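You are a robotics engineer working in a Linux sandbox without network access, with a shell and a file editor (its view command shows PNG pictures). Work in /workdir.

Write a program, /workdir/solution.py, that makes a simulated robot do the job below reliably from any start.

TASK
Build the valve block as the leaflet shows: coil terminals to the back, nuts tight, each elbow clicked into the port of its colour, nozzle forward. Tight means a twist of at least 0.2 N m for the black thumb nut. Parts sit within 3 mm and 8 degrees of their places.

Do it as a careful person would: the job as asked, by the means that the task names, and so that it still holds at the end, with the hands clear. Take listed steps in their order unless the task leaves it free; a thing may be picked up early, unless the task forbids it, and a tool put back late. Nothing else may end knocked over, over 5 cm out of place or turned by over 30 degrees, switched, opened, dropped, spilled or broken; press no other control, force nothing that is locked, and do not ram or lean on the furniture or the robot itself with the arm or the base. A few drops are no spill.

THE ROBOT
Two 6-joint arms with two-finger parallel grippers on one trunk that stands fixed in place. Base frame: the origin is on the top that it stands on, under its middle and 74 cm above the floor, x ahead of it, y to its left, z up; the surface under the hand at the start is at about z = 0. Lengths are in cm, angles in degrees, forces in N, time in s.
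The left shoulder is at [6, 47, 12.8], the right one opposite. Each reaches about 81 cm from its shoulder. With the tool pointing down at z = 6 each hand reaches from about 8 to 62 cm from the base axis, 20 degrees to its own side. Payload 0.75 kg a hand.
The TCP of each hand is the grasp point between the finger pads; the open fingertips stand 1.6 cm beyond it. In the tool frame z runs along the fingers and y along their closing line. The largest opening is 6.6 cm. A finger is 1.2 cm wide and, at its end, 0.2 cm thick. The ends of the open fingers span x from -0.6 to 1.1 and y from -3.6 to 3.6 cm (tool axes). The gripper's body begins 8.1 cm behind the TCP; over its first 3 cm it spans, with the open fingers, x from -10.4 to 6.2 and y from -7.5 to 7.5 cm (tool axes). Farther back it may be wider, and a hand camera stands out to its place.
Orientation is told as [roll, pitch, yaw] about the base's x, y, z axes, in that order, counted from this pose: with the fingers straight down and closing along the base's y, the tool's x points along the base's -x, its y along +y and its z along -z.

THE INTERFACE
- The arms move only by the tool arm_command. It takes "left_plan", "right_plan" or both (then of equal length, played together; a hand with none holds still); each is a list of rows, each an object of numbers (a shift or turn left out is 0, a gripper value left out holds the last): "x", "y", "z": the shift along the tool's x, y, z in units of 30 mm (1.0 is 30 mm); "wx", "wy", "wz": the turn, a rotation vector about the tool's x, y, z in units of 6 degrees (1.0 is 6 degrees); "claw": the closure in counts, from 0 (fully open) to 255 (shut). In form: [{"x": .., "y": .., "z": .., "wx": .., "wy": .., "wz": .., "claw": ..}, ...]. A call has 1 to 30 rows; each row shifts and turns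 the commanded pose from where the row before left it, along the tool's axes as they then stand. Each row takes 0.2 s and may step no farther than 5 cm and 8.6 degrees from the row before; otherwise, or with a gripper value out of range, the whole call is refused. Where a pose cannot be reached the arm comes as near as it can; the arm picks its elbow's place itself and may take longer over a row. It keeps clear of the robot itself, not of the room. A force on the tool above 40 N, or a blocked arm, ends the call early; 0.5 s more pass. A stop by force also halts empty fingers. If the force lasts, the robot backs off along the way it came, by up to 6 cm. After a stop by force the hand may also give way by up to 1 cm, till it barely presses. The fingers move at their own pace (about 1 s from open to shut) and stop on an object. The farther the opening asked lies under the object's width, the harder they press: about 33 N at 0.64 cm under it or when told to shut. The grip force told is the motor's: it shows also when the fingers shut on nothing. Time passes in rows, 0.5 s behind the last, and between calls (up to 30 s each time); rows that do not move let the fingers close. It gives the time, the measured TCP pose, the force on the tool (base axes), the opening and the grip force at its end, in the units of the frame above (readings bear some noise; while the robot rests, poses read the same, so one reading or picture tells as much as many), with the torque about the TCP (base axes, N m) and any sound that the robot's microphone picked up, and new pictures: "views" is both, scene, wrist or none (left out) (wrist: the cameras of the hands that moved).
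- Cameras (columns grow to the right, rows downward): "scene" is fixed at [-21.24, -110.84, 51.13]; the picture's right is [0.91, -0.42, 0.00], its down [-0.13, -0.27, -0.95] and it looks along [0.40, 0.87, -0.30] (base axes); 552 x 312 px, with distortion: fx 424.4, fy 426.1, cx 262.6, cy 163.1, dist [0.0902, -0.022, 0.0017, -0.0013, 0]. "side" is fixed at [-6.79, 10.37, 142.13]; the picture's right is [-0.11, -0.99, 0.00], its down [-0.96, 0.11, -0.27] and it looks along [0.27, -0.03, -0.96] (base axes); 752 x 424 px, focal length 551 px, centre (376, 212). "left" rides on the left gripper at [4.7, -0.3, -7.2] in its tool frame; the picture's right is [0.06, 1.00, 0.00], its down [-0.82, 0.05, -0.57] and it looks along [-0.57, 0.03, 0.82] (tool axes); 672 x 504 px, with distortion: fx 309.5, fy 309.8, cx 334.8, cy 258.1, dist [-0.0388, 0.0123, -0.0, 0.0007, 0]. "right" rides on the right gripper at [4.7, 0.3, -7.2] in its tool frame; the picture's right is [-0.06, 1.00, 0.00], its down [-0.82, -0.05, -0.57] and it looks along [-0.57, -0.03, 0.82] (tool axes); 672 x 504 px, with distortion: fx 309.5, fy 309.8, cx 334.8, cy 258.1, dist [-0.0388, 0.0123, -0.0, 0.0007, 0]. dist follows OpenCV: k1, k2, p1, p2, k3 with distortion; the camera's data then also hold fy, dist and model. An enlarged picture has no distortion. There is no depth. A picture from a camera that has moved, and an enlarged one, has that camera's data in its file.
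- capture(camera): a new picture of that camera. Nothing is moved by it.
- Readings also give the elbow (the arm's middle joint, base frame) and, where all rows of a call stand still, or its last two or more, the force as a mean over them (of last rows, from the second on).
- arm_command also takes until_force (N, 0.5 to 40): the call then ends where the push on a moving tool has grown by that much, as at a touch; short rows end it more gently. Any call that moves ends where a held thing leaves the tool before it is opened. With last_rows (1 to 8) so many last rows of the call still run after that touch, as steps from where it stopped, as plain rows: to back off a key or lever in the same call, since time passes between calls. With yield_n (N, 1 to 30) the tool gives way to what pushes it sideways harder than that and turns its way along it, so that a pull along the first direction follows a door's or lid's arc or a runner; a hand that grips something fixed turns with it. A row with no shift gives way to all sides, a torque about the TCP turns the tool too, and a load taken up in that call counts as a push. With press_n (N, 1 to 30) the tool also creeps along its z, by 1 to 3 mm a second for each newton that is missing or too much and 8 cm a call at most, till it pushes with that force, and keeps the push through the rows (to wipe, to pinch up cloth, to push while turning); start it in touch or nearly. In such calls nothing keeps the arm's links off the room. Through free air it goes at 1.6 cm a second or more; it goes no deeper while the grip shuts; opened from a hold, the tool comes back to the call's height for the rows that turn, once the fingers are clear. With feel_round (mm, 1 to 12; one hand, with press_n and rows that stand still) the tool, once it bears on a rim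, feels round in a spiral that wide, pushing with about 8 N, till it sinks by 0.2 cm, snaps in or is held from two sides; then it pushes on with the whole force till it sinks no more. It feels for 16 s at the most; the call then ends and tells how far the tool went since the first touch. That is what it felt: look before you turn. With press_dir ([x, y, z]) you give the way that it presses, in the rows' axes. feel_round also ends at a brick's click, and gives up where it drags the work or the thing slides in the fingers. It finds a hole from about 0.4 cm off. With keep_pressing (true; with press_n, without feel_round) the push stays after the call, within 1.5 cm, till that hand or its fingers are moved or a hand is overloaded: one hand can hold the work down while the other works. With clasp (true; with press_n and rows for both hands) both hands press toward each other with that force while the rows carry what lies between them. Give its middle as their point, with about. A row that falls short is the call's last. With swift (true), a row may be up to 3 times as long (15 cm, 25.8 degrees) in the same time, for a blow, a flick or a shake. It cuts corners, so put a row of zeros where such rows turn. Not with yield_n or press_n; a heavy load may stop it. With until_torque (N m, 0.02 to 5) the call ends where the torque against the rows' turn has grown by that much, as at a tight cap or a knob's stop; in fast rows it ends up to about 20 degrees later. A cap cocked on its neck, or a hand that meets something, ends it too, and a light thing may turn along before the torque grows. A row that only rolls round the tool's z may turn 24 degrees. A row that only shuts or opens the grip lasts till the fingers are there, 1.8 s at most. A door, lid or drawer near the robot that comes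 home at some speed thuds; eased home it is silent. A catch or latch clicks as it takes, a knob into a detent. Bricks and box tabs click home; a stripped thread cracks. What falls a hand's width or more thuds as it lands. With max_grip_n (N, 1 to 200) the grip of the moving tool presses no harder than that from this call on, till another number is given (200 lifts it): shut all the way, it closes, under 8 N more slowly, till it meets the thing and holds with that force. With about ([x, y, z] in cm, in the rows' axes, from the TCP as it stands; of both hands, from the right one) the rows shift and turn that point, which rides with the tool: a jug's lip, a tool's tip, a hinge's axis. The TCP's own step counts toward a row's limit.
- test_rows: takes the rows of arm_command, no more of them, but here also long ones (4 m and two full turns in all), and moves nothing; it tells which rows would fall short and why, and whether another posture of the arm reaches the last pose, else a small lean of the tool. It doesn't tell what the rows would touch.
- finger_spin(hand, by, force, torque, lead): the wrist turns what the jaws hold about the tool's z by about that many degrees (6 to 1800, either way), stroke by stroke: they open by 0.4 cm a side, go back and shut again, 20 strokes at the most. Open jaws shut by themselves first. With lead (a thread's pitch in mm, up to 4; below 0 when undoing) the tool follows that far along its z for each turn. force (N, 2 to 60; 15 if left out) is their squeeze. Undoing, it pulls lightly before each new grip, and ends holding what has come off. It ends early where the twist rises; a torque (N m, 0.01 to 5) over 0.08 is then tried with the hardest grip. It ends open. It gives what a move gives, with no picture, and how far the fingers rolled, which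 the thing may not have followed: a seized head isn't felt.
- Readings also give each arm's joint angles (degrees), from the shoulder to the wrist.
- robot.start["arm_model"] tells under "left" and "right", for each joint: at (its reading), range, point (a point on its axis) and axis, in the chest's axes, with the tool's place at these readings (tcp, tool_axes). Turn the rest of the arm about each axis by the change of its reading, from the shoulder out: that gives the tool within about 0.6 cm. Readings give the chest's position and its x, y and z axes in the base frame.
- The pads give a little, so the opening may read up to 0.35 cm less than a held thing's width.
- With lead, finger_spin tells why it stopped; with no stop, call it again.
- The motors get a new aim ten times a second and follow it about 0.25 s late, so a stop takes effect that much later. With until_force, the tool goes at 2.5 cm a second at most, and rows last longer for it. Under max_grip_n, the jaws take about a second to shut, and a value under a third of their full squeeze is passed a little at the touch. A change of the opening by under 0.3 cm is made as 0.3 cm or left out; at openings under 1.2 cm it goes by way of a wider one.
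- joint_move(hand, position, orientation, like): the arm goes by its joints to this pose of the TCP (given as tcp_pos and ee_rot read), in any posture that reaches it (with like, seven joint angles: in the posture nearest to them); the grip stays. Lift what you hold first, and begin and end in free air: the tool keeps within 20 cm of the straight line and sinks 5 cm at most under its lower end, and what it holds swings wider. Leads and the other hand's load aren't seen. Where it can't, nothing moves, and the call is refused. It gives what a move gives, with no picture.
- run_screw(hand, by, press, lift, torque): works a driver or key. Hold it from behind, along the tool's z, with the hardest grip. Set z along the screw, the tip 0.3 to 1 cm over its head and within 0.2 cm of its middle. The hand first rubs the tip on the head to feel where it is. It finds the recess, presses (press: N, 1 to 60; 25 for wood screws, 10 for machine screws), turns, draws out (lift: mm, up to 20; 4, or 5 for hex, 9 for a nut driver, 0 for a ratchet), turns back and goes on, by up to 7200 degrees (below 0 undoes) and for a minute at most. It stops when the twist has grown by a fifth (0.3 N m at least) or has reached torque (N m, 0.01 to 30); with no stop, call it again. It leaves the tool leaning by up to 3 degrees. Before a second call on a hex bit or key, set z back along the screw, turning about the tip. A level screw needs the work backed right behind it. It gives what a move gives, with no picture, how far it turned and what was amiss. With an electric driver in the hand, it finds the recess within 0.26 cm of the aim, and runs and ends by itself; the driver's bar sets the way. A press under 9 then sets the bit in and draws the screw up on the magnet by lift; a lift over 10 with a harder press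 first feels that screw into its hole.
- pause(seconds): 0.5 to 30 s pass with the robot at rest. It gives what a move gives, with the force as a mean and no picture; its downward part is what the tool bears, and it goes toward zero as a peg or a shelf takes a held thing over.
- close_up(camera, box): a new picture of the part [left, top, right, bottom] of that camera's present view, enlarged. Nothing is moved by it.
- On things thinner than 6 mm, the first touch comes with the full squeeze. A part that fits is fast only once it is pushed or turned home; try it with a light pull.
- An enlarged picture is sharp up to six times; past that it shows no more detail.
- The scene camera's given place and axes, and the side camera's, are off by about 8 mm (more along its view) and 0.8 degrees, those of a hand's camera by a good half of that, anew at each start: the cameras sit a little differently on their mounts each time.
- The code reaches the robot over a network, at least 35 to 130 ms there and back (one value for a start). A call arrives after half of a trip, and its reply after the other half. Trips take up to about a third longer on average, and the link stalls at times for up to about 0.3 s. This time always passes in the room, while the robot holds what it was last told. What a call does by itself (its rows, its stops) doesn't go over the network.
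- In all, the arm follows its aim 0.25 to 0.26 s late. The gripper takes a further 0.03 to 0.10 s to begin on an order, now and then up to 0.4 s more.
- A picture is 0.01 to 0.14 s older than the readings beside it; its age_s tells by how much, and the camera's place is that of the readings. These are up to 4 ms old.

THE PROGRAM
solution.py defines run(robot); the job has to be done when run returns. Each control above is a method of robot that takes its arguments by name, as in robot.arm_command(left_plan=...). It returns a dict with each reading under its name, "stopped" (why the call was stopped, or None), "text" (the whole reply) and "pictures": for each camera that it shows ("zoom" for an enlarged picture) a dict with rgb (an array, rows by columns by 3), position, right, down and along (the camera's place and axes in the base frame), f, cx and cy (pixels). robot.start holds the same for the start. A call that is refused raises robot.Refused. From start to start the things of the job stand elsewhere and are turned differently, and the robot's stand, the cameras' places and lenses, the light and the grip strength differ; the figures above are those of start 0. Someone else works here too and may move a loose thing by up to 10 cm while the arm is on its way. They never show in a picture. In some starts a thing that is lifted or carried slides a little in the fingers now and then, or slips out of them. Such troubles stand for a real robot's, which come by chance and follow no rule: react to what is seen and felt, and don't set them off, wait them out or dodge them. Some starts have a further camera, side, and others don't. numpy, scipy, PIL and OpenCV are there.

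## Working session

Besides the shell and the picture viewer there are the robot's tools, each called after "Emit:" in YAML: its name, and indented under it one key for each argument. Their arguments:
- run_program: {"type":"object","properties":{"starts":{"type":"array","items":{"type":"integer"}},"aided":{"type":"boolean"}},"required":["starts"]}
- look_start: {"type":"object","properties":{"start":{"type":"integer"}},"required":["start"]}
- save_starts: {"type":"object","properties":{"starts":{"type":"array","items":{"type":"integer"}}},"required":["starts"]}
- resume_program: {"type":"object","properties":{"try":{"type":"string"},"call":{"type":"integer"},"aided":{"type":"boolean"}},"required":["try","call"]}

Start 0 reads:
t: 0.0
left_tcp_pos: [31.08, 17.06, 26.66]
left_ee_rot: [0.9, 0.7, -0.3]
left_force: [-0.6, 0.2, 0.0]
left_moment: [0.01, -0.01, -0.01]
left_opening: 6.61
left_grip_force: 0.0
left_joint angles: [50.1, 7.6, 0.0, 73.2, 0.0, 100.4, 49.8]
left_elbow: [12.28, 39.39, 41.78]
right_tcp_pos: [32.92, -12.58, 26.69]
right_ee_rot: [-1.0, 0.6, 0.3]
right_force: [-0.1, 0.2, -0.4]
right_moment: [0.01, 0.0, -0.01]
right_opening: 6.61
right_grip_force: 0.1
right_joint angles: [52.0, 18.1, 0.0, 58.0, -0.1, 105.0, 51.7]
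right_elbow: [15.19, -35.2, 39.5]
chest position: [-0.01, -0.0, 12.8]
chest axes: [[1.0, -0.0002, 0.0], [0.0002, 1.0, 0.0], [0.0, 0.0, 1.0]]
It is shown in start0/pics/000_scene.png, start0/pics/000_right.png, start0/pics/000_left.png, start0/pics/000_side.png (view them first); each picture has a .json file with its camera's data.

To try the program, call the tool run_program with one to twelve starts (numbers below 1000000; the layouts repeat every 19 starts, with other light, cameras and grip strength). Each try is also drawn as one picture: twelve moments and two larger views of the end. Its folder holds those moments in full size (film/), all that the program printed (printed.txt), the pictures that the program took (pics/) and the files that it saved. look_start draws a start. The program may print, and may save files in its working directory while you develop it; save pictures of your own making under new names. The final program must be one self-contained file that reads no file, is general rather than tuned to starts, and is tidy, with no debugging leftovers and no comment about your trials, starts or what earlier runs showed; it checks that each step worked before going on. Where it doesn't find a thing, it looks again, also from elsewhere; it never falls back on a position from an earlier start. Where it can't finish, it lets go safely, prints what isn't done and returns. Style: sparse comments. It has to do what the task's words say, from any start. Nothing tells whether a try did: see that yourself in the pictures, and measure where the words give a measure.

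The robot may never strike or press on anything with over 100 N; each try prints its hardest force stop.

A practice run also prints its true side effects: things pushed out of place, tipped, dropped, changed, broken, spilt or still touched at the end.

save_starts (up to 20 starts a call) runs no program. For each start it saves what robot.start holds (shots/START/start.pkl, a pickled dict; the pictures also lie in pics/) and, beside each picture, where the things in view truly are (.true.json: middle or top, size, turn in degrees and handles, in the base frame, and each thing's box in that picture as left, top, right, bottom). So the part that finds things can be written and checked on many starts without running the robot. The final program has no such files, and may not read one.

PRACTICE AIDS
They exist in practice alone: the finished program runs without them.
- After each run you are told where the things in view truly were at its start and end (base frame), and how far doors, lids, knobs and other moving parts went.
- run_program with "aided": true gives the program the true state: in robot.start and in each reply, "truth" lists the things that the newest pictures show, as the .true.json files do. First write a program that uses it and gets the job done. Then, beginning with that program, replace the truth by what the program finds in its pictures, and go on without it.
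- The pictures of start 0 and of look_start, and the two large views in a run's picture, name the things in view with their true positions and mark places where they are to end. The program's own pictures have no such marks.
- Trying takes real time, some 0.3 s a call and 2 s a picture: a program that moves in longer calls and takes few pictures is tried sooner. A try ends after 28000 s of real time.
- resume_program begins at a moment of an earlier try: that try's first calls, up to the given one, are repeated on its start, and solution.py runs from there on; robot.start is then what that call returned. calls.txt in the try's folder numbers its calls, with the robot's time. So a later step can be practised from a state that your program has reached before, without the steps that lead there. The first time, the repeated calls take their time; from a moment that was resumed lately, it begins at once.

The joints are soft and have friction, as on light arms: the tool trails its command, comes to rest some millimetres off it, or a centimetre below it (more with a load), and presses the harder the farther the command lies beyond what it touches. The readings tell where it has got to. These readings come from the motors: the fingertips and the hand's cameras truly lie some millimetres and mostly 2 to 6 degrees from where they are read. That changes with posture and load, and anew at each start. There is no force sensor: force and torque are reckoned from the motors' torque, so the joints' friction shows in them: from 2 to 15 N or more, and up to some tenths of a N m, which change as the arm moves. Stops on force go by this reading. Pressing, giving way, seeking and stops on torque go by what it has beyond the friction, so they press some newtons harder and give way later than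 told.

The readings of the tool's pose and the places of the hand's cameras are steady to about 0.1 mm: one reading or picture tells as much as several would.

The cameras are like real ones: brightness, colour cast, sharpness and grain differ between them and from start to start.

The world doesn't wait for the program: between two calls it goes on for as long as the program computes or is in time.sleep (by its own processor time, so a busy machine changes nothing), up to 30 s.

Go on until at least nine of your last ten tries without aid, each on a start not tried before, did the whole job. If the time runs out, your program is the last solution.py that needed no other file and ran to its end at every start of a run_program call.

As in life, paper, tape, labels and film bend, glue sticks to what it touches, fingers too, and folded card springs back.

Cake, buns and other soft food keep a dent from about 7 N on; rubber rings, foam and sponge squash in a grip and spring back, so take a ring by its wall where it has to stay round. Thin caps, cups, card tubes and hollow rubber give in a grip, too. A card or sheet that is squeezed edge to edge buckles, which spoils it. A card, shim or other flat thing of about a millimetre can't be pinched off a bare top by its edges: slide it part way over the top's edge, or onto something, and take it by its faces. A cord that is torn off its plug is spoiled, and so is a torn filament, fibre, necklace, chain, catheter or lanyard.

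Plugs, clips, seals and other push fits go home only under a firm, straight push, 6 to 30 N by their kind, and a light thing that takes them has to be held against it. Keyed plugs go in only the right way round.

```bash
cd /workdir; ls -laR . | head -50; cat start0/pics/*.json; nproc; free -g; python3 -c "import cv2, scipy, numpy; print(cv2.__version__, scipy.__version__, numpy.__version__)"; pip list 2>/dev/null
```

```text
.:
total 16
drwxr-xr-x  4 agent agent 4096 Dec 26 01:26 .
drwxr-xr-x 22 root  root  4096 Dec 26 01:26 ..
drwxr-xr-x  2 agent agent 4096 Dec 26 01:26 pics
drwxr-xr-x  3 agent agent 4096 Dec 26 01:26 start0

./pics:
total 8
drwxr-xr-x 2 agent agent 4096 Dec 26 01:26 .
drwxr-xr-x 4 agent agent 4096 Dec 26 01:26 ..

./start0:
total 12
drwxr-xr-x 3 agent agent 4096 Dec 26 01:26 .
drwxr-xr-x 4 agent agent 4096 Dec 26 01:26 ..
drwxr-xr-x 2 agent agent 4096 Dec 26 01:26 pics

./start0/pics:
total 1700
drwxr-xr-x 2 agent agent   4096 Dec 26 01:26 .
drwxr-xr-x 3 agent agent   4096 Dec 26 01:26 ..
-rw-r--r-- 1 agent agent    270 Jan  1  1970 000_left.json
-rw-r--r-- 1 agent agent 417187 Jan  1  1970 000_left.png
-rw-r--r-- 1 agent agent    271 Jan  1  1970 000_right.json
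-rw-r--r-- 1 agent agent 460308 Jan  1  1970 000_right.png
-rw-r--r-- 1 agent agent    274 Jan  1  1970 000_scene.json
-rw-r--r-- 1 agent agent 303644 Jan  1  1970 000_scene.png
-rw-r--r-- 1 agent agent    196 Jan  1  1970 000_side.json
-rw-r--r-- 1 agent agent 528381 Jan  1  1970 000_side.png
{"position": [26.41, 16.55, 33.87], "right": [-0.0557, 0.9984, 0.0154], "down": [0.823, 0.0371, 0.5668], "along": [0.5653, 0.0443, -0.8237], "f": 309.5, "cx": 334.8, "cy": 258.1, "fy": 309.8, "dist": [-0.0388, 0.0123, -0.0, 0.0007, 0], "model": "radial", "age_s": 0.041}{"position": [28.27, -12.19, 33.9], "right": [0.0545, 0.9983, -0.0174], "down": [0.8222, -0.035, 0.5681], "along": [0.5665, -0.0454, -0.8228], "f": 309.5, "cx": 334.8, "cy": 258.1, "fy": 309.8, "dist": [-0.0388, 0.0123, -0.0, 0.0007, 0], "model": "radial", "age_s": 0.04}{"position": [-21.24, -110.84, 51.13], "right": [0.9068, -0.4216, 0.0], "down": [-0.1264, -0.2718, -0.954], "along": [0.4022, 0.8651, -0.2998], "f": 424.4, "cx": 262.6, "cy": 163.1, "fy": 426.1, "dist": [0.0902, -0.022, 0.0017, -0.0013, 0], "model": "radial", "age_s": 0.03}{"position": [-6.79, 10.37, 142.13], "right": [-0.111, -0.9938, 0.0], "down": [-0.9559, 0.1067, -0.2735], "along": [0.2718, -0.0303, -0.9619], "f": 551.4, "cx": 376.0, "cy": 212.0, "age_s": 0.039}2
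               total        used        free      shared  buff/cache   available
Mem:               3           0           3           0           0           3
Swap:              0           0           0
4.12.0 1.16.1 2.3.5
```

View /workdir/start0/pics/000_scene.png

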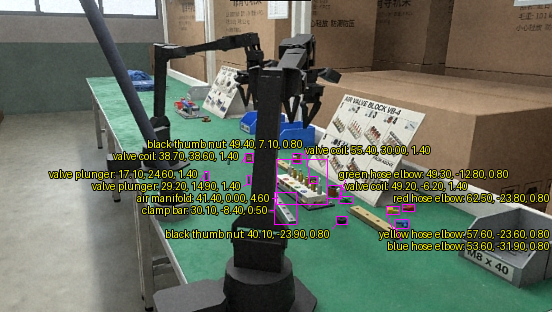

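View /workdir/start0/pics/000_right.png

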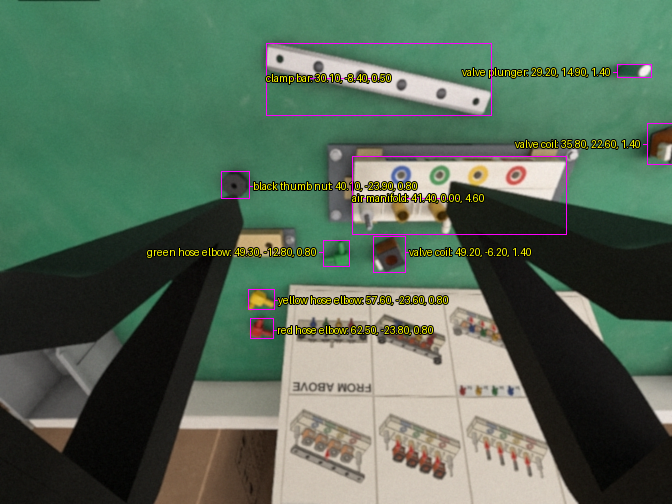

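View /workdir/start0/pics/000_left.png

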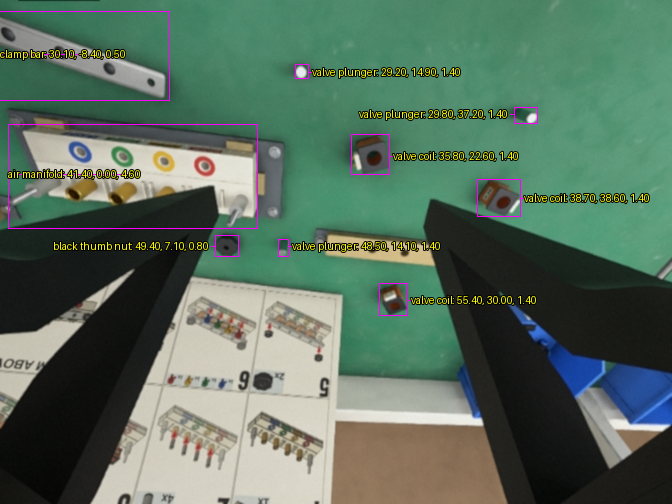

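View /workdir/start0/pics/000_side.png

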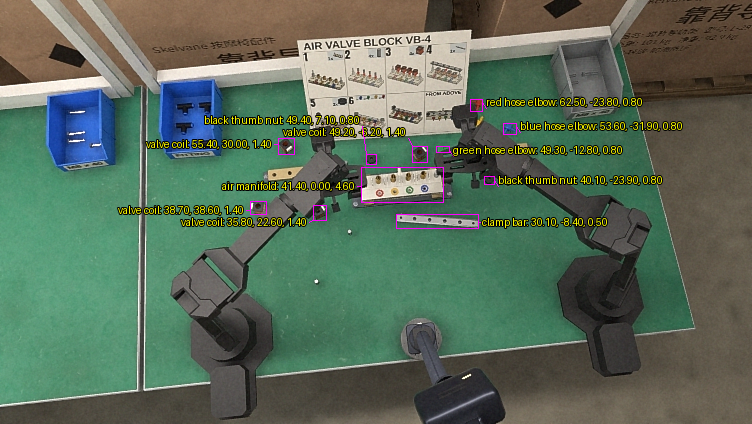

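Emit:
save_starts:
  starts: [0,1,2,3,4,5,6,7,8,9,10,11,12,13,14,15,16,17,18]

```text
shots/0: start.pkl, pics/000_scene.true.json, pics/000_right.true.json, pics/000_left.true.json, pics/000_side.true.json
shots/1: start.pkl, pics/000_scene.true.json, pics/000_right.true.json, pics/000_left.true.json, pics/000_side.true.json
shots/2: start.pkl, pics/000_scene.true.json, pics/000_right.true.json, pics/000_left.true.json, pics/000_side.true.json
shots/3: start.pkl, pics/000_scene.true.json, pics/000_right.true.json, pics/000_left.true.json, pics/000_side.true.json
shots/4: start.pkl, pics/000_scene.true.json, pics/000_right.true.json, pics/000_left.true.json, pics/000_side.true.json
shots/5: start.pkl, pics/000_scene.true.json, pics/000_right.true.json, pics/000_left.true.json, pics/000_side.true.json
shots/6: start.pkl, pics/000_scene.true.json, pics/000_right.true.json, pics/000_left.true.json, pics/000_side.true.json
shots/7: start.pkl, pics/000_scene.true.json, pics/000_right.true.json, pics/000_left.true.json, pics/000_side.true.json
shots/8: start.pkl, pics/000_scene.true.json, pics/000_right.true.json, pics/000_left.true.json, pics/000_side.true.json
shots/9: start.pkl, pics/000_scene.true.json, pics/000_right.true.json, pics/000_left.true.json, pics/000_side.true.json
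shots/10: start.pkl, pics/000_scene.true.json, pics/000_right.true.json, pics/000_left.true.json, pics/000_side.true.json
shots/11: start.pkl, pics/000_scene.true.json, pics/000_right.true.json, pics/000_left.true.json, pics/000_side.true.json
shots/12: start.pkl, pics/000_scene.true.json, pics/000_right.true.json, pics/000_left.true.json, pics/000_side.true.json
shots/13: start.pkl, pics/000_scene.true.json, pics/000_right.true.json, pics/000_left.true.json, pics/000_side.true.json
shots/14: start.pkl, pics/000_scene.true.json, pics/000_right.true.json, pics/000_left.true.json, pics/000_side.true.json
shots/15: start.pkl, pics/000_scene.true.json, pics/000_right.true.json, pics/000_left.true.json, pics/000_side.true.json
shots/16: start.pkl, pics/000_scene.true.json, pics/000_right.true.json, pics/000_left.true.json, pics/000_side.true.json
shots/17: start.pkl, pics/000_scene.true.json, pics/000_right.true.json, pics/000_left.true.json, pics/000_side.true.json
shots/18: start.pkl, pics/000_scene.true.json, pics/000_right.true.json, pics/000_left.true.json, pics/000_side.true.json
```

```bash
cd /workdir; ls shots/*/pics | head -40; cat shots/0/pics/000_right.true.json; echo; cat shots/0/pics/000_side.true.json; python3 -c "
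import pickle
d=pickle.load(open('shots/0/start.pkl','rb'))
for k,v in d.items():
    if k=='pictures':
        for c,p in v.items(): print(c,{a:(b if a!='rgb' else b.shape) for a,b in p.items()})
    else: print(k,repr(v))
"
```

```text
shots/0/pics:
000_left.json
000_left.png
000_left.true.json
000_right.json
000_right.png
000_right.true.json
000_scene.json
000_scene.png
000_scene.true.json
000_side.json
000_side.png
000_side.true.json

shots/1/pics:
000_left.json
000_left.png
000_left.true.json
000_right.json
000_right.png
000_right.true.json
000_scene.json
000_scene.png
000_scene.true.json
000_side.json
000_side.png
000_side.true.json

shots/10/pics:
000_left.json
000_left.png
000_left.true.json
000_right.json
000_right.png
000_right.true.json
000_scene.json
000_scene.png
000_scene.true.json
000_side.json
000_side.png
{"time_s": 0.0, "things": [{"name": "valve plunger", "centre": [29.2, 14.9, 1.4], "size": [1.0, 1.0, 2.7], "yaw": 38.0, "tilt": 0, "foot_top_z": [0.0, 2.7], "box": [617, 64, 651, 77]}, {"name": "valve coil", "centre": [49.2, -6.2, 1.4], "size": [2.8, 3.3, 2.8], "yaw": -152.0, "tilt": 0, "foot_top_z": [0.0, 2.8], "box": [373, 236, 405, 272]}, {"name": "valve plunger", "centre": [48.5, 14.1, 1.4], "size": [1.0, 1.0, 2.7], "yaw": -91.0, "tilt": 0, "foot_top_z": [0.0, 2.7]}, {"name": "valve coil", "centre": [55.4, 30.0, 1.4], "size": [2.8, 3.3, 2.8], "yaw": 125.0, "tilt": 0, "foot_top_z": [0.0, 2.8]}, {"name": "valve plunger", "centre": [29.8, 37.2, 1.4], "size": [1.0, 1.0, 2.7], "yaw": -23.0, "tilt": 0, "foot_top_z": [0.0, 2.7]}, {"name": "valve coil", "centre": [35.8, 22.6, 1.4], "size": [2.8, 3.3, 2.8], "yaw": -157.0, "tilt": 0, "foot_top_z": [0.0, 2.8], "box": [647, 123, 679, 164]}, {"name": "valve plunger", "centre": [17.1, 24.6, 1.4], "size": [1.0, 1.0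, 2.7], "yaw": 27.0, "tilt": 0, "foot_top_z": [0.0, 2.7]}, {"name": "valve coil", "centre": [38.7, 38.6, 1.4], "size": [2.8, 3.3, 2.8], "yaw": -12.0, "tilt": 0, "foot_top_z": [0.0, 2.8]}, {"name": "clamp bar", "centre": [30.1, -8.4, 0.5], "size": [21.6, 2.2, 0.9], "yaw": -101.0, "tilt": 0, "foot_top_z": [0.0, 0.9], "box": [266, 43, 491, 115]}, {"name": "red hose elbow", "centre": [62.5, -23.8, 0.8], "size": [1.6, 3.2, 3.3], "yaw": 105.0, "tilt": 90, "foot_top_z": [0.0, 1.6], "box": [250, 318, 273, 338]}, {"name": "yellow hose elbow", "centre": [57.6, -23.6, 0.8], "size": [1.6, 3.2, 3.3], "yaw": 4.0, "tilt": 90, "foot_top_z": [0.0, 1.6], "box": [248, 289, 274, 309]}, {"name": "green hose elbow", "centre": [49.3, -12.8, 0.8], "size": [1.6, 3.2, 3.3], "yaw": -136.0, "tilt": 90, "foot_top_z": [0.0, 1.6], "box": [323, 240, 349, 266]}, {"name": "blue hose elbow", "centre": [53.6, -31.9, 0.8], "size": [1.6, 3.2, 3.3], "yaw": -179.0, "tilt": 90, "foot_top_z": [0.0, 1.6]}, {"name": "black thumb nut", "centre": [49.4, 7.1, 0.8], "size": [2.8, 2.8, 1.5], "yaw": -166.0, "tilt": 0, "foot_top_z": [0.0, 1.5]}, {"name": "black thumb nut", "centre": [40.1, -23.9, 0.8], "size": [2.8, 2.8, 1.5], "yaw": -166.0, "tilt": 0, "foot_top_z": [0.0, 1.5], "box": [221, 171, 249, 198]}, {"name": "air manifold", "centre": [41.4, 0.0, 4.6], "size": [21.6, 8.3, 7.6], "yaw": -90.0, "tilt": 0, "foot_top_z": [0.8, 8.4], "box": [352, 156, 566, 234]}]}
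{"time_s": 0.0, "things": [{"name": "valve plunger", "centre": [29.2, 14.9, 1.4], "size": [1.0, 1.0, 2.7], "yaw": 38.0, "tilt": 0, "foot_top_z": [0.0, 2.7]}, {"name": "valve coil", "centre": [49.2, -6.2, 1.4], "size": [2.8, 3.3, 2.8], "yaw": -152.0, "tilt": 0, "foot_top_z": [0.0, 2.8], "box": [412, 146, 427, 162]}, {"name": "valve plunger", "centre": [48.5, 14.1, 1.4], "size": [1.0, 1.0, 2.7], "yaw": -91.0, "tilt": 0, "foot_top_z": [0.0, 2.7]}, {"name": "valve coil", "centre": [55.4, 30.0, 1.4], "size": [2.8, 3.3, 2.8], "yaw": 125.0, "tilt": 0, "foot_top_z": [0.0, 2.8], "box": [278, 138, 294, 154]}, {"name": "valve plunger", "centre": [29.8, 37.2, 1.4], "size": [1.0, 1.0, 2.7], "yaw": -23.0, "tilt": 0, "foot_top_z": [0.0, 2.7]}, {"name": "valve coil", "centre": [35.8, 22.6, 1.4], "size": [2.8, 3.3, 2.8], "yaw": -157.0, "tilt": 0, "foot_top_z": [0.0, 2.8], "box": [313, 205, 326, 220]}, {"name": "valve plunger", "centre": [17.1, 24.6, 1.4], "size": [1.0, 1.0, 2.7], "yaw": 27.0, "tilt": 0, "foot_top_z": [0.0, 2.7]}, {"name": "valve coil", "centre": [38.7, 38.6, 1.4], "size": [2.8, 3.3, 2.8], "yaw": -12.0, "tilt": 0, "foot_top_z": [0.0, 2.8], "box": [250, 201, 266, 214]}, {"name": "clamp bar", "centre": [30.1, -8.4, 0.5], "size": [21.6, 2.2, 0.9], "yaw": -101.0, "tilt": 0, "foot_top_z": [0.0, 0.9], "box": [396, 214, 478, 228]}, {"name": "red hose elbow", "centre": [62.5, -23.8, 0.8], "size": [1.6, 3.2, 3.3], "yaw": 105.0, "tilt": 90, "foot_top_z": [0.0, 1.6], "box": [470, 99, 482, 111]}, {"name": "yellow hose elbow", "centre": [57.6, -23.6, 0.8], "size": [1.6, 3.2, 3.3], "yaw": 4.0, "tilt": 90, "foot_top_z": [0.0, 1.6]}, {"name": "green hose elbow", "centre": [49.3, -12.8, 0.8], "size": [1.6, 3.2, 3.3], "yaw": -136.0, "tilt": 90, "foot_top_z": [0.0, 1.6], "box": [436, 146, 449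, 152]}, {"name": "blue hose elbow", "centre": [53.6, -31.9, 0.8], "size": [1.6, 3.2, 3.3], "yaw": -179.0, "tilt": 90, "foot_top_z": [0.0, 1.6], "box": [503, 123, 516, 134]}, {"name": "black thumb nut", "centre": [49.4, 7.1, 0.8], "size": [2.8, 2.8, 1.5], "yaw": -166.0, "tilt": 0, "foot_top_z": [0.0, 1.5], "box": [366, 154, 376, 164]}, {"name": "black thumb nut", "centre": [40.1, -23.9, 0.8], "size": [2.8, 2.8, 1.5], "yaw": -166.0, "tilt": 0, "foot_top_z": [0.0, 1.5], "box": [484, 176, 494, 184]}, {"name": "air manifold", "centre": [41.4, 0.0, 4.6], "size": [21.6, 8.3, 7.6], "yaw": -90.0, "tilt": 0, "foot_top_z": [0.8, 8.4], "box": [361, 167, 443, 202]}]}stopped None
text 't: 0.0\nleft_tcp_pos: [31.08, 17.06, 26.66]\nleft_ee_rot: [0.9, 0.7, -0.3]\nleft_force: [-0.6, 0.2, 0.0]\nleft_moment: [0.01, -0.01, -0.01]\nleft_opening: 6.61\nleft_grip_force: 0.0\nleft_joint angles: [50.1, 7.6, 0.0, 73.2, 0.0, 100.4, 49.8]\nleft_elbow: [12.28, 39.39, 41.78]\nright_tcp_pos: [32.92, -12.58, 26.69]\nright_ee_rot: [-1.0, 0.6, 0.3]\nright_force: [-0.1, 0.2, -0.4]\nright_moment: [0.01, 0.0, -0.01]\nright_opening: 6.61\nright_grip_force: 0.1\nright_joint angles: [52.0, 18.1, 0.0, 58.0, -0.1, 105.0, 51.7]\nright_elbow: [15.19, -35.2, 39.5]\nchest position: [-0.01, -0.0, 12.8]\nchest axes: [[1.0, -0.0002, 0.0], [0.0002, 1.0, 0.0], [0.0, 0.0, 1.0]]'
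t 0.0
left_tcp_pos [31.08, 17.06, 26.66]
left_ee_rot [0.9, 0.7, -0.3]
left_force [-0.6, 0.2, 0.0]
left_moment [0.01, -0.01, -0.01]
left_opening 6.61
left_grip_force 0.0
left_joint angles [50.1, 7.6, 0.0, 73.2, 0.0, 100.4, 49.8]
left_elbow [12.28, 39.39, 41.78]
right_tcp_pos [32.92, -12.58, 26.69]
right_ee_rot [-1.0, 0.6, 0.3]
right_force [-0.1, 0.2, -0.4]
right_moment [0.01, 0.0, -0.01]
right_opening 6.61
right_grip_force 0.1
right_joint angles [52.0, 18.1, 0.0, 58.0, -0.1, 105.0, 51.7]
right_elbow [15.19, -35.2, 39.5]
chest position [-0.01, -0.0, 12.8]
chest axes [[1.0, -0.0002, 0.0], [0.0002, 1.0, 0.0], [0.0, 0.0, 1.0]]
scene {'position': array([ -21.24, -110.84,   51.13]), 'right': array([ 0.9068, -0.4216,  0.    ]), 'down': array([-0.1264, -0.2718, -0.954 ]), 'along': array([ 0.4022,  0.8651, -0.2998]), 'f': 424.4, 'cx': 262.6, 'cy': 163.1, 'fy': 426.1, 'dist': array([ 0.0902, -0.022 ,  0.0017, -0.0013,  0.    ]), 'model': 'radial', 'age_s': 0.03, 'rgb': (312, 552, 3)}
right {'position': array([ 28.27, -12.19,  33.9 ]), 'right': array([ 0.0545,  0.9983, -0.0174]), 'down': array([ 0.8222, -0.035 ,  0.5681]), 'along': array([ 0.5665, -0.0454, -0.8228]), 'f': 309.5, 'cx': 334.8, 'cy': 258.1, 'fy': 309.8, 'dist': array([-0.0388,  0.0123, -0.    ,  0.0007,  0.    ]), 'model': 'radial', 'age_s': 0.04, 'rgb': (504, 672, 3)}
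left {'position': array([26.41, 16.55, 33.87]), 'right': array([-0.0557,  0.9984,  0.0154]), 'down': array([0.823 , 0.0371, 0.5668]), 'along': array([ 0.5653,  0.0443, -0.8237]), 'f': 309.5, 'cx': 334.8, 'cy': 258.1, 'fy': 309.8, 'dist': array([-0.0388,  0.0123, -0.    ,  0.0007,  0.    ]), 'model': 'radial', 'age_s': 0.041, 'rgb': (504, 672, 3)}
side {'position': array([ -6.79,  10.37, 142.13]), 'right': array([-0.111 , -0.9938,  0.    ]), 'down': array([-0.9559,  0.1067, -0.2735]), 'along': array([ 0.2718, -0.0303, -0.9619]), 'f': 551.4, 'cx': 376.0, 'cy': 212.0, 'age_s': 0.039, 'rgb': (424, 752, 3)}
arm_model {'left': {'at': [50.08, 7.56, 0.0, 73.15, 0.02, 100.42, 49.79], 'range': [[-175.0, 175.0], [-104.0, 70.0], [0.0, 0.0], [2.0, 178.0], [-175.0, 175.0], [-105.0, 126.0], [-175.0, 175.0]], 'point': [[6.0, 47.0, -4.8], [6.0, 47.0, 0.0], [6.0, 47.0, 0.0], [12.32, 39.45, 28.96], [24.99, 24.31, 32.19], [31.32, 16.74, 33.8], [31.19, 16.9, 23.33]], 'axis': [[0.0, 0.0, -1.0], [0.7669, 0.6418, 0.0], [0.0, 0.0, 0.0], [0.7669, 0.6418, 0.0], [-0.6333, 0.7568, -0.1614], [0.7669, 0.6417, -0.0004], [0.013, -0.0149, 0.9998]], 'slides': [False, False, False, False, False, False, False], 'tcp': [31.07, 17.04, 13.83], 'tool_axes': [[-0.9999, 0.0042, 0.0122], [0.0044, 0.9999, 0.0149], [-0.0122, 0.0149, -0.9998]]}, 'right': {'at': [52.0, 18.11, 0.0, 58.03, -0.08, 105.02, 51.65], 'range': [[-175.0, 175.0], [-104.0, 70.0], [0.0, 0.0], [2.0, 178.0], [-175.0, 175.0], [-105.0, 126.0], [-175.0, 175.0]], 'point': [[6.0, -47.0, -4.8], [6.0, -47.0, 0.0], [6.0, -47.0, 0.0], [15.23, -35.19, 26.67], [27.18, -19.89, 31.45], [33.16, -12.24, 33.85], [33.04, -12.41, 23.38]], 'axis': [[0.0, 0.0, 1.0], [-0.788, 0.6156, 0.0], [0.0, 0.0, 0.0], [-0.788, 0.6156, 0.0], [0.5977, 0.7651, 0.2395], [-0.7878, 0.6159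, -0.0013], [-0.0115, -0.0168, -0.9998]], 'slides': [False, False, False, False, False, False, False], 'tcp': [32.93, -12.57, 13.88], 'tool_axes': [[-0.9999, -0.0049, 0.0108], [-0.0051, 0.9998, -0.0168], [-0.0107, -0.0168, -0.9998]]}}
```

```bash
cd /workdir; cat > summ.py <<'E'
import json,glob,pickle
for s in range(19):
    th={}
    for f in glob.glob(f'shots/{s}/pics/*.true.json'):
        for t in json.load(open(f))['things']:
            th[(t['name'],tuple(t['centre']))]=t
    d=pickle.load(open(f'shots/{s}/start.pkl','rb'))
    print('==',s,list(d['pictures']),d['left_tcp_pos'],d['right_tcp_pos'],d['arm_model']['left']['point'][0],d['arm_model']['right']['point'][0], d['chest position'])
    for k in sorted(th):
        t=th[k]; print('   ',t['name'],t['centre'],t['yaw'],t['tilt'],t['size'] if t['name'] in('air manifold','clamp bar') else '')
E
python3 summ.py
```

```text
== 0 ['scene', 'right', 'left', 'side'] [31.08, 17.06, 26.66] [32.92, -12.58, 26.69] [6.0, 47.0, -4.8] [6.0, -47.0, -4.8] [-0.01, -0.0, 12.8]
    air manifold [41.4, 0.0, 4.6] -90.0 0 [21.6, 8.3, 7.6]
    black thumb nut [40.1, -23.9, 0.8] -166.0 0 
    black thumb nut [49.4, 7.1, 0.8] -166.0 0 
    blue hose elbow [53.6, -31.9, 0.8] -179.0 90 
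    clamp bar [30.1, -8.4, 0.5] -101.0 0 [21.6, 2.2, 0.9]
    green hose elbow [49.3, -12.8, 0.8] -136.0 90 
    red hose elbow [62.5, -23.8, 0.8] 105.0 90 
    valve coil [35.8, 22.6, 1.4] -157.0 0 
    valve coil [38.7, 38.6, 1.4] -12.0 0 
    valve coil [49.2, -6.2, 1.4] -152.0 0 
    valve coil [55.4, 30.0, 1.4] 125.0 0 
    valve plunger [17.1, 24.6, 1.4] 27.0 0 
    valve plunger [29.2, 14.9, 1.4] 38.0 0 
    valve plunger [29.8, 37.2, 1.4] -23.0 0 
    valve plunger [48.5, 14.1, 1.4] -91.0 0 
    yellow hose elbow [57.6, -23.6, 0.8] 4.0 90 
== 1 ['scene', 'right', 'left', 'side'] [30.65, 17.7, 25.47] [33.91, -9.45, 22.22] [6.0, 47.0, -4.8] [6.0, -47.0, -4.8] [0.02, -0.01, 12.81]
    air manifold [31.4, 0.0, 4.6] -90.0 0 [21.6, 8.3, 7.6]
    black thumb nut [23.0, -22.1, 0.8] -179.0 0 
    black thumb nut [31.2, -26.2, 0.8] -132.0 0 
    blue hose elbow [46.0, -31.2, 0.8] 111.0 90 
    clamp bar [21.4, -1.9, 0.5] -97.0 0 [21.6, 2.2, 0.9]
    green hose elbow [29.3, -39.4, 0.8] 141.0 90 
    red hose elbow [50.0, -24.5, 0.8] -163.0 90 
    valve coil [12.1, 33.2, 1.4] 133.0 0 
    valve coil [23.6, 27.7, 1.4] 110.0 0 
    valve coil [25.3, 18.4, 1.4] -55.0 0 
    valve coil [31.3, 15.9, 1.4] -78.0 0 
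    valve plunger [15.7, 8.2, 1.4] 39.0 0 
    valve plunger [21.3, 22.9, 1.4] 137.0 0 
    valve plunger [26.5, 33.8, 1.4] -108.0 0 
    valve plunger [30.5, 39.3, 1.4] 126.0 0 
    yellow hose elbow [28.2, -18.5, 0.8] 64.0 90 
== 2 ['scene', 'right', 'left', 'side'] [39.41, 46.95, 20.19] [27.47, -31.66, 35.55] [6.0, 47.0, -4.8] [6.0, -47.0, -4.8] [-0.01, 0.03, 12.79]
    air fitting [43.2, 42.2, 1.2] -94.0 0 
    black thumb nut [2.1, -11.4, 0.8] 26.0 0 
    black thumb nut [21.8, -32.4, 0.8] 87.0 0 
    blue hose elbow [41.4, -37.6, 0.8] 42.0 90 
    clamp bar [15.5, -14.6, 0.5] -103.0 0 [21.6, 2.2, 0.9]
    green hose elbow [20.4, -52.2, 0.8] 118.0 90 
    red hose elbow [29.2, -55.3, 0.8] -174.0 90 
    valve coil [9.2, 16.4, 1.4] -28.0 0 
    valve coil [18.2, 32.0, 1.4] -63.0 0 
    valve coil [21.9, 5.6, 1.4] -63.0 0 
    valve coil [34.9, -11.0, 1.4] -54.0 0 
    valve plunger [13.7, 12.9, 1.4] -172.0 0 
    valve plunger [20.2, 16.3, 1.4] 32.0 0 
    valve plunger [24.6, 10.4, 1.4] 168.0 0 
    valve plunger [49.2, 13.3, 1.4] 25.0 0 
    yellow hose elbow [34.5, -20.7, 0.8] 69.0 90 
== 3 ['scene', 'right', 'left', 'side'] [28.38, 21.19, 29.87] [34.34, -7.5, 22.15] [6.0, 47.0, -4.8] [6.0, -47.0, -4.8] [0.01, -0.0, 12.79]
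    air manifold [41.4, 10.0, 4.6] -90.0 0 [21.6, 8.3, 7.6]
    black thumb nut [23.6, -2.1, 0.8] -142.0 0 
    black thumb nut [38.6, -19.1, 0.8] -71.0 0 
    blue hose elbow [39.2, -11.6, 0.8] -59.0 90 
    clamp bar [27.4, 13.6, 0.5] -108.0 0 [21.6, 2.2, 0.9]
    green hose elbow [53.1, -20.9, 0.8] -142.0 90 
    red hose elbow [43.6, -34.1, 0.8] 86.0 90 
    valve coil [27.9, 36.9, 1.4] -19.0 0 
    valve coil [38.1, 27.2, 1.4] 130.0 0 
    valve coil [38.6, 34.8, 1.4] -4.0 0 
    valve coil [49.4, 19.6, 1.4] -127.0 0 
    valve plunger [17.5, 18.5, 1.4] -102.0 0 
    valve plunger [31.3, 29.0, 1.4] 172.0 0 
    valve plunger [42.4, 28.8, 1.4] -81.0 0 
    valve plunger [53.3, 41.0, 1.4] -23.0 0 
    yellow hose elbow [30.8, -19.8, 0.8] 28.0 90 
== 4 ['scene', 'right', 'left', 'side'] [30.29, 18.35, 27.13] [34.46, -6.92, 22.19] [6.0, 47.0, -4.8] [6.0, -47.0, -4.8] [0.0, 0.01, 12.79]
    air manifold [26.4, 5.0, 4.6] -90.0 0 [21.6, 8.3, 7.6]
    black thumb nut [4.9, -15.0, 0.8] -147.0 0 
    black thumb nut [20.5, -12.3, 0.8] -59.0 0 
    blue hose elbow [12.0, -21.6, 0.8] -47.0 90 
    clamp bar [10.3, 4.2, 0.5] -99.0 0 [21.6, 2.2, 0.9]
    green hose elbow [44.4, -33.2, 0.8] -85.0 90 
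    red hose elbow [25.0, -18.5, 0.8] -144.0 90 
    valve coil [7.9, 22.6, 1.4] -115.0 0 
    valve coil [19.6, 34.2, 1.4] -79.0 0 
    valve coil [24.6, 41.2, 1.4] 16.0 0 
    valve coil [26.6, 23.6, 1.4] 97.0 0 
    valve plunger [11.6, 32.5, 1.4] -173.0 0 
    valve plunger [17.7, 17.5, 1.4] -168.0 0 
    valve plunger [27.2, 31.8, 1.4] 16.0 0 
    valve plunger [34.8, 9.8, 1.4] 83.0 0 
    yellow hose elbow [38.8, -18.5, 0.8] 179.0 90 
== 5 ['scene', 'right', 'left', 'side'] [31.46, 16.01, 22.31] [27.92, -6.85, 25.6] [6.0, 47.0, -4.8] [6.0, -47.0, -4.8] [0.01, 0.02, 12.81]
    air manifold [26.4, 5.0, 4.6] -90.0 0 [21.6, 8.3, 7.6]
    black thumb nut [9.6, -1.7, 0.8] 81.0 0 
    black thumb nut [13.2, -19.8, 0.8] 85.0 0 
    blue hose elbow [28.5, -25.8, 0.8] -34.0 90 
    clamp bar [35.2, 5.3, 0.5] -86.0 0 [21.6, 2.2, 0.9]
    green hose elbow [32.5, -12.1, 1.0] 90.0 70 
    red hose elbow [38.7, -36.3, 0.8] 170.0 90 
    valve coil [13.0, 22.7, 1.4] -112.0 0 
    valve coil [17.7, 13.8, 1.4] 175.0 0 
    valve coil [19.7, 35.6, 1.4] -82.0 0 
    valve coil [22.9, 20.9, 1.4] -107.0 0 
    valve plunger [26.6, 26.7, 1.4] -78.0 0 
    valve plunger [33.0, 18.8, 1.4] 83.0 0 
    valve plunger [39.7, 38.0, 1.4] 118.0 0 
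    valve plunger [44.3, 31.7, 1.4] 67.0 0 
    yellow hose elbow [42.9, -22.6, 0.8] 72.0 90 
== 6 ['scene', 'right', 'left', 'side'] [42.16, 37.18, 25.03] [34.75, -4.96, 22.1] [6.0, 47.0, -4.8] [6.0, -47.0, -4.8] [0.0, -0.01, 12.78]
    air manifold [26.4, 10.0, 4.6] -90.0 0 [21.6, 8.3, 7.6]
    black thumb nut [17.8, -2.3, 0.8] 51.0 0 
    black thumb nut [38.8, -27.1, 0.8] 104.0 0 
    blue hose elbow [37.0, 7.3, 0.8] 55.0 90 
    clamp bar [10.8, 6.5, 0.5] 88.0 0 [21.6, 2.2, 0.9]
    green hose elbow [28.6, -21.7, 0.8] -50.0 90 
    red hose elbow [46.7, -15.4, 0.8] 74.0 90 
    valve coil [5.7, 23.6, 1.4] -149.0 0 
    valve coil [10.5, 33.5, 1.4] 5.0 0 
    valve coil [14.1, 22.3, 1.4] 161.0 0 
    valve coil [20.0, 36.4, 1.4] -105.0 0 
    valve plunger [17.5, 12.4, 1.4] -20.0 0 
    valve plunger [25.6, 40.1, 1.4] 142.0 0 
    valve plunger [34.4, -0.7, 1.4] -117.0 0 
    valve plunger [37.2, 18.3, 1.4] 13.0 0 
    yellow hose elbow [39.0, -13.6, 0.8] 139.0 90 
== 7 ['scene', 'right', 'left', 'side'] [33.63, 10.73, 26.12] [29.95, -18.76, 27.79] [6.0, 47.0, -4.8] [6.0, -47.0, -4.8] [0.01, -0.01, 12.81]
    air manifold [31.4, 0.0, 4.6] -90.0 0 [21.6, 8.3, 7.6]
    black thumb nut [24.1, -5.4, 0.8] 104.0 0 
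    black thumb nut [32.7, -17.8, 0.8] -169.0 0 
    blue hose elbow [25.2, -19.0, 0.8] -113.0 90 
    clamp bar [19.0, -3.3, 0.5] -93.0 0 [21.6, 2.2, 0.9]
    green hose elbow [43.8, -35.9, 0.8] 144.0 90 
    red hose elbow [10.9, -29.0, 0.8] -144.0 90 
    valve coil [12.6, 8.8, 1.4] -46.0 0 
    valve coil [18.9, 34.1, 1.4] 19.0 0 
    valve coil [28.3, 20.1, 1.4] -168.0 0 
    valve coil [42.9, -1.4, 1.4] -153.0 0 
    valve plunger [21.8, 25.5, 1.4] -55.0 0 
    valve plunger [22.5, 12.9, 1.4] -66.0 0 
    valve plunger [23.1, 7.6, 1.4] -22.0 0 
    valve plunger [43.6, 8.8, 1.4] -122.0 0 
    yellow hose elbow [28.8, -36.7, 0.8] 16.0 90 
== 8 ['scene', 'right', 'left', 'side'] [27.66, 8.21, 27.88] [36.36, -20.49, 22.34] [6.0, 47.0, -4.8] [6.0, -47.0, -4.8] [-0.0, -0.01, 12.79]
    black thumb nut [-2.0, -28.5, 0.8] -147.0 0 
    black thumb nut [23.4, -36.3, 0.8] -58.0 0 
    blue hose elbow [34.1, -18.0, 0.8] -160.0 90 
    clamp bar [11.9, -0.7, 0.5] -102.0 0 [21.6, 2.2, 0.9]
    green hose elbow [19.0, -4.9, 0.8] -54.0 90 
    leaflet [50.5, -6.8, 13.3] -87.0 0 
    red hose elbow [28.3, -23.6, 0.8] 141.0 90 
    valve coil [8.3, 15.5, 1.4] 151.0 0 
    valve coil [19.8, 30.2, 1.4] 6.0 0 
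    valve coil [24.0, 20.6, 1.4] -109.0 0 
    valve coil [27.0, 12.6, 1.4] 178.0 0 
    valve plunger [12.4, 23.7, 1.4] -88.0 0 
    valve plunger [14.6, 13.4, 1.4] 50.0 0 
    valve plunger [17.9, 24.8, 1.4] 51.0 0 
    valve plunger [35.9, 0.4, 1.4] 41.0 0 
    yellow hose elbow [39.7, -34.5, 0.8] -81.0 90 
== 9 ['scene', 'right', 'left', 'side'] [28.75, -0.46, 21.48] [42.0, -40.44, 22.37] [6.0, 47.0, -4.8] [6.0, -47.0, -4.8] [0.01, 0.03, 12.79]
    air manifold [26.4, -5.0, 4.6] -90.0 0 [21.6, 8.3, 7.6]
    black thumb nut [6.5, -11.5, 0.8] -88.0 0 
    black thumb nut [20.8, -39.5, 0.8] 97.0 0 
    blue hose elbow [48.5, -38.3, 0.8] 162.0 90 
    clamp bar [12.8, 0.6, 0.5] -88.0 0 [21.6, 2.2, 0.9]
    green hose elbow [21.3, -22.1, 0.8] -21.0 90 
    red hose elbow [22.2, -47.1, 0.8] -86.0 90 
    valve coil [14.6, 17.4, 1.4] 71.0 0 
    valve coil [23.4, 20.0, 1.4] 61.0 0 
    valve coil [26.8, 11.0, 1.4] -29.0 0 
    valve coil [36.4, 25.6, 1.4] 123.0 0 
    valve plunger [2.3, 20.7, 1.4] 7.0 0 
    valve plunger [6.1, -4.8, 1.4] 133.0 0 
    valve plunger [9.1, 16.0, 1.4] 90.0 0 
    valve plunger [17.0, -7.6, 1.4] 126.0 0 
    yellow hose elbow [36.6, -16.0, 0.8] -39.0 90 
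== 10 ['scene', 'right', 'left', 'side'] [33.61, 24.88, 26.92] [34.47, -6.96, 24.55] [6.0, 47.0, -4.8] [6.0, -47.0, -4.8] [0.0, 0.0, 12.8]
    air manifold [31.4, 0.0, 4.6] -90.0 0 [21.6, 8.3, 7.6]
    black thumb nut [14.2, -30.9, 0.8] 45.0 0 
    black thumb nut [29.8, -16.5, 0.8] -163.0 0 
    blue hose elbow [47.0, -37.4, 0.8] -89.0 90 
    clamp bar [15.5, -0.4, 0.5] -68.0 0 [21.6, 2.2, 0.9]
    green hose elbow [29.5, -27.0, 0.8] -73.0 90 
    red hose elbow [45.2, -19.7, 0.8] -100.0 90 
    valve coil [5.5, 25.4, 1.4] -103.0 0 
    valve coil [16.0, 14.4, 1.4] -80.0 0 
    valve coil [26.5, 21.1, 1.4] -59.0 0 
    valve coil [31.7, 15.4, 1.4] -104.0 0 
    valve plunger [12.2, 21.3, 1.4] 122.0 0 
    valve plunger [26.1, 35.9, 1.4] -141.0 0 
    valve plunger [32.3, 33.2, 1.4] 101.0 0 
    valve plunger [40.9, -4.7, 1.4] 154.0 0 
    yellow hose elbow [13.1, -15.9, 0.8] 1.0 90 
== 11 ['scene', 'right', 'left', 'side'] [31.32, 16.27, 22.32] [33.28, -11.28, 22.21] [6.0, 47.0, -4.8] [6.0, -47.0, -4.8] [0.01, 0.0, 12.8]
    black thumb nut [20.2, -42.9, 0.8] -84.0 0 
    black thumb nut [47.3, -27.0, 0.8] -124.0 0 
    blue hose elbow [31.5, -17.6, 0.8] 78.0 90 
    clamp bar [18.1, -6.4, 0.5] -86.0 0 [21.6, 2.2, 0.9]
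    green hose elbow [48.3, -38.1, 0.8] 111.0 90 
    leaflet [48.3, 11.1, 13.3] -94.0 0 
    red hose elbow [27.1, -29.5, 0.8] 86.0 90 
    valve coil [18.7, 17.0, 1.4] -76.0 0 
    valve coil [22.9, 28.6, 1.4] -31.0 0 
    valve coil [32.2, 22.2, 1.4] -75.0 0 
    valve coil [32.8, 16.5, 1.4] -161.0 0 
    valve plunger [11.1, 15.8, 1.4] -144.0 0 
    valve plunger [17.4, 11.7, 1.4] 18.0 0 
    valve plunger [23.9, 20.2, 1.4] -64.0 0 
    valve plunger [46.6, 35.0, 1.4] 166.0 0 
    yellow hose elbow [35.9, -47.6, 0.8] 169.0 90 
== 12 ['scene', 'right', 'left', 'side'] [31.56, 15.99, 26.98] [31.82, -15.03, 22.32] [6.0, 47.0, -4.8] [6.0, -47.0, -4.8] [-0.0, 0.01, 12.8]
    air manifold [41.4, 0.0, 4.6] -90.0 0 [21.6, 8.3, 7.6]
    black thumb nut [28.6, -15.9, 0.8] 71.0 0 
    black thumb nut [35.1, -20.3, 0.8] -163.0 0 
    blue hose elbow [60.9, -30.6, 0.8] 100.0 90 
    clamp bar [49.7, 5.1, 0.5] 88.0 0 [21.6, 2.2, 0.9]
    green hose elbow [54.7, -31.6, 0.8] -46.0 90 
    leaflet [64.1, 10.7, 13.3] -91.0 0 
    red hose elbow [60.9, -20.1, 0.8] 148.0 90 
    valve coil [19.9, 18.1, 1.4] -13.0 0 
    valve coil [29.4, 31.1, 1.4] -64.0 0 
    valve coil [35.5, 22.7, 1.4] -91.0 0 
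    valve coil [36.4, 28.0, 1.4] -83.0 0 
    valve plunger [26.1, -1.2, 1.4] -63.0 0 
    valve plunger [29.1, 14.9, 1.4] -174.0 0 
    valve plunger [42.1, 38.4, 1.4] -35.0 0 
    yellow hose elbow [53.2, -18.0, 0.8] -28.0 90 
== 13 ['scene', 'right', 'left', 'side'] [36.86, 19.68, 22.26] [33.89, -9.19, 22.16] [6.0, 47.0, -4.8] [6.0, -47.0, -4.8] [-0.01, -0.02, 12.81]
    air manifold [41.4, 0.0, 4.6] -90.0 0 [21.6, 8.3, 7.6]
    black thumb nut [30.4, -22.8, 0.8] 110.0 0 
    black thumb nut [50.4, -5.5, 0.8] -9.0 0 
    blue hose elbow [24.4, -15.8, 0.8] 7.0 90 
    clamp bar [32.1, 0.9, 0.5] -96.0 0 [21.6, 2.2, 0.9]
    green hose elbow [48.0, -38.2, 0.8] -28.0 90 
    red hose elbow [32.0, -33.7, 0.8] 83.0 90 
    valve coil [20.8, 29.8, 1.4] -65.0 0 
    valve coil [22.1, 19.1, 1.4] -130.0 0 
    valve coil [28.8, 37.9, 1.4] -91.0 0 
    valve coil [50.4, 6.9, 1.4] 153.0 0 
    valve plunger [26.9, 9.4, 1.4] 103.0 0 
    valve plunger [28.4, 17.8, 1.4] 58.0 0 
    valve plunger [33.6, 23.0, 1.4] -9.0 0 
    valve plunger [35.6, 30.2, 1.4] -109.0 0 
    yellow hose elbow [58.5, -39.9, 0.8] -7.0 90 
== 14 ['scene', 'right', 'left', 'side'] [36.22, 20.78, 22.31] [33.41, -10.95, 22.22] [6.0, 47.0, -4.8] [6.0, -47.0, -4.8] [-0.01, 0.02, 12.8]
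    air manifold [31.4, 0.0, 4.6] -90.0 0 [21.6, 8.3, 7.6]
    black thumb nut [19.6, -33.9, 0.8] -146.0 0 
    black thumb nut [25.0, -23.4, 0.8] 137.0 0 
    blue hose elbow [50.2, -39.0, 0.8] -165.0 90 
    clamp bar [17.6, -2.0, 0.5] -112.0 0 [21.6, 2.2, 0.9]
    green hose elbow [37.2, -41.8, 0.8] 21.0 90 
    red hose elbow [36.5, -17.9, 1.3] 86.0 90 
    valve coil [4.6, 18.2, 1.4] -130.0 0 
    valve coil [10.0, 11.8, 1.4] -68.0 0 
    valve coil [23.2, 13.3, 1.4] -11.0 0 
    valve coil [42.7, 31.9, 1.4] -177.0 0 
    valve plunger [26.2, 22.5, 1.4] -178.0 0 
    valve plunger [27.6, 17.0, 1.4] 37.0 0 
    valve plunger [30.3, 22.4, 1.4] 43.0 0 
    valve plunger [31.7, 18.9, 1.4] 16.0 0 
    yellow hose elbow [43.7, -26.9, 0.8] -167.0 90 
== 15 ['scene', 'right', 'left', 'side'] [31.84, 15.44, 26.91] [32.88, -12.55, 22.29] [6.0, 47.0, -4.8] [6.0, -47.0, -4.8] [0.0, -0.0, 12.8]
    air manifold [26.4, 5.0, 4.6] -90.0 0 [21.6, 8.3, 7.6]
    black thumb nut [9.9, -6.8, 0.8] 139.0 0 
    black thumb nut [19.7, -12.4, 0.8] 163.0 0 
    blue hose elbow [38.1, -29.8, 0.8] -120.0 90 
    clamp bar [12.0, 10.3, 0.5] -92.0 0 [21.6, 2.2, 0.9]
    green hose elbow [35.1, -10.9, 0.8] 96.0 90 
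    red hose elbow [36.6, -20.4, 0.8] 35.0 90 
    valve coil [26.4, 28.2, 1.4] 143.0 0 
    valve coil [28.4, 20.8, 1.4] 4.0 0 
    valve coil [35.4, 9.6, 1.4] 160.0 0 
    valve coil [35.5, 15.4, 1.4] 8.0 0 
    valve plunger [4.8, 10.0, 1.4] -45.0 0 
    valve plunger [17.6, 27.1, 1.4] -7.0 0 
    valve plunger [27.6, 33.4, 1.4] 138.0 0 
    valve plunger [28.0, 44.8, 1.4] 132.0 0 
    yellow hose elbow [34.2, -3.7, 0.8] -54.0 90 
== 16 ['scene', 'right', 'left', 'side'] [32.63, 26.23, 25.55] [34.61, -6.26, 22.17] [6.0, 47.0, -4.8] [6.0, -47.0, -4.8] [0.0, -0.01, 12.8]
    air manifold [36.4, 5.0, 4.6] -90.0 0 [21.6, 8.3, 7.6]
    black thumb nut [21.6, -29.4, 0.8] 15.0 0 
    black thumb nut [28.7, -17.3, 0.8] 112.0 0 
    blue hose elbow [41.7, -20.3, 2.2] -90.0 0 
    clamp bar [24.4, 4.2, 0.5] -113.0 0 [21.6, 2.2, 0.9]
    green hose elbow [41.7, -29.1, 2.2] -90.0 0 
    red hose elbow [54.5, -32.9, 0.8] -141.0 90 
    valve coil [26.6, 31.0, 1.4] 82.0 0 
    valve coil [28.0, 41.3, 1.4] 174.0 0 
    valve coil [46.0, 17.4, 1.4] -151.0 0 
    valve coil [47.4, 33.7, 1.4] -107.0 0 
    valve plunger [28.1, 23.6, 1.4] -89.0 0 
    valve plunger [37.0, 40.2, 1.4] -171.0 0 
    valve plunger [39.9, 36.0, 1.4] -128.0 0 
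    valve plunger [44.6, 1.7, 1.4] 127.0 0 
    yellow hose elbow [35.1, -12.3, 0.8] 112.0 90 
== 17 ['scene', 'right', 'left', 'side'] [29.89, 29.37, 30.12] [28.67, -2.25, 22.1] [6.0, 47.0, -4.8] [6.0, -47.0, -4.8] [-0.01, -0.0, 12.8]
    air manifold [26.4, 5.0, 4.6] -90.0 0 [21.6, 8.3, 7.6]
    black thumb nut [21.1, -41.5, 0.8] -174.0 0 
    black thumb nut [26.1, -22.3, 0.8] -52.0 0 
    blue hose elbow [31.7, -20.3, 2.2] -90.0 0 
    clamp bar [0.0, -15.6, 0.5] -34.0 0 [21.6, 2.2, 0.9]
    green hose elbow [25.2, -28.5, 0.8] -123.0 90 
    red hose elbow [27.0, -14.8, 0.8] 168.0 90 
    valve coil [4.7, 19.2, 1.4] -149.0 0 
    valve coil [17.7, 19.5, 1.4] 103.0 0 
    valve coil [20.3, 37.2, 1.4] -28.0 0 
    valve coil [21.1, 31.4, 1.4] -85.0 0 
    valve plunger [9.1, 31.1, 1.4] 173.0 0 
    valve plunger [22.1, 24.0, 1.4] -155.0 0 
    valve plunger [25.3, 21.7, 1.4] -151.0 0 
    valve plunger [51.3, 38.0, 1.4] -59.0 0 
    yellow hose elbow [46.7, -19.9, 0.8] -81.0 90 
== 18 ['scene', 'right', 'left', 'side'] [33.26, 11.63, 22.25] [32.62, -13.21, 22.21] [6.0, 47.0, -4.8] [6.0, -47.0, -4.8] [0.0, -0.01, 12.8]
    black thumb nut [12.2, -28.9, 0.8] 102.0 0 
    black thumb nut [13.7, -0.8, 0.8] 53.0 0 
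    blue hose elbow [20.9, -24.2, 0.8] -69.0 90 
    clamp bar [8.0, -5.1, 0.5] -87.0 0 [21.6, 2.2, 0.9]
    green hose elbow [35.8, -26.0, 0.8] 5.0 90 
    leaflet [44.5, 1.2, 13.3] -89.0 0 
    red hose elbow [26.2, -17.4, 1.3] 163.0 90 
    valve coil [4.5, 12.2, 1.4] -140.0 0 
    valve coil [12.2, 31.6, 1.4] -138.0 0 
    valve coil [19.5, 21.9, 1.4] 44.0 0 
    valve coil [39.7, 27.6, 1.4] -136.0 0 
    valve plunger [10.5, 20.3, 1.4] -61.0 0 
    valve plunger [23.5, 35.2, 1.4] 153.0 0 
    valve plunger [28.7, 11.3, 1.4] 133.0 0 
    valve plunger [29.5, -6.3, 1.4] -28.0 0 
    yellow hose elbow [29.4, -11.8, 0.8] 5.0 90 
```

```bash
cd /workdir; python3 -c "
from PIL import Image
import glob,os
ims=[Image.open(f'shots/{s}/pics/000_side.png') for s in range(19) if os.path.exists(f'shots/{s}/pics/000_side.png')]
print(len(ims),[i.size for i in ims])
W=Image.new('RGB',(752*2,424*3))
for i,im in enumerate(ims[:6]): W.paste(im,((i%2)*752,(i//2)*424))
W.save('/tmp/m.png')
"
```

```text
19 [(752, 424), (752, 424), (752, 424), (752, 424), (752, 424), (752, 424), (752, 424), (752, 424), (752, 424), (752, 424), (752, 424), (752, 424), (752, 424), (752, 424), (752, 424), (752, 424), (752, 424), (752, 424), (752, 424)]
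```

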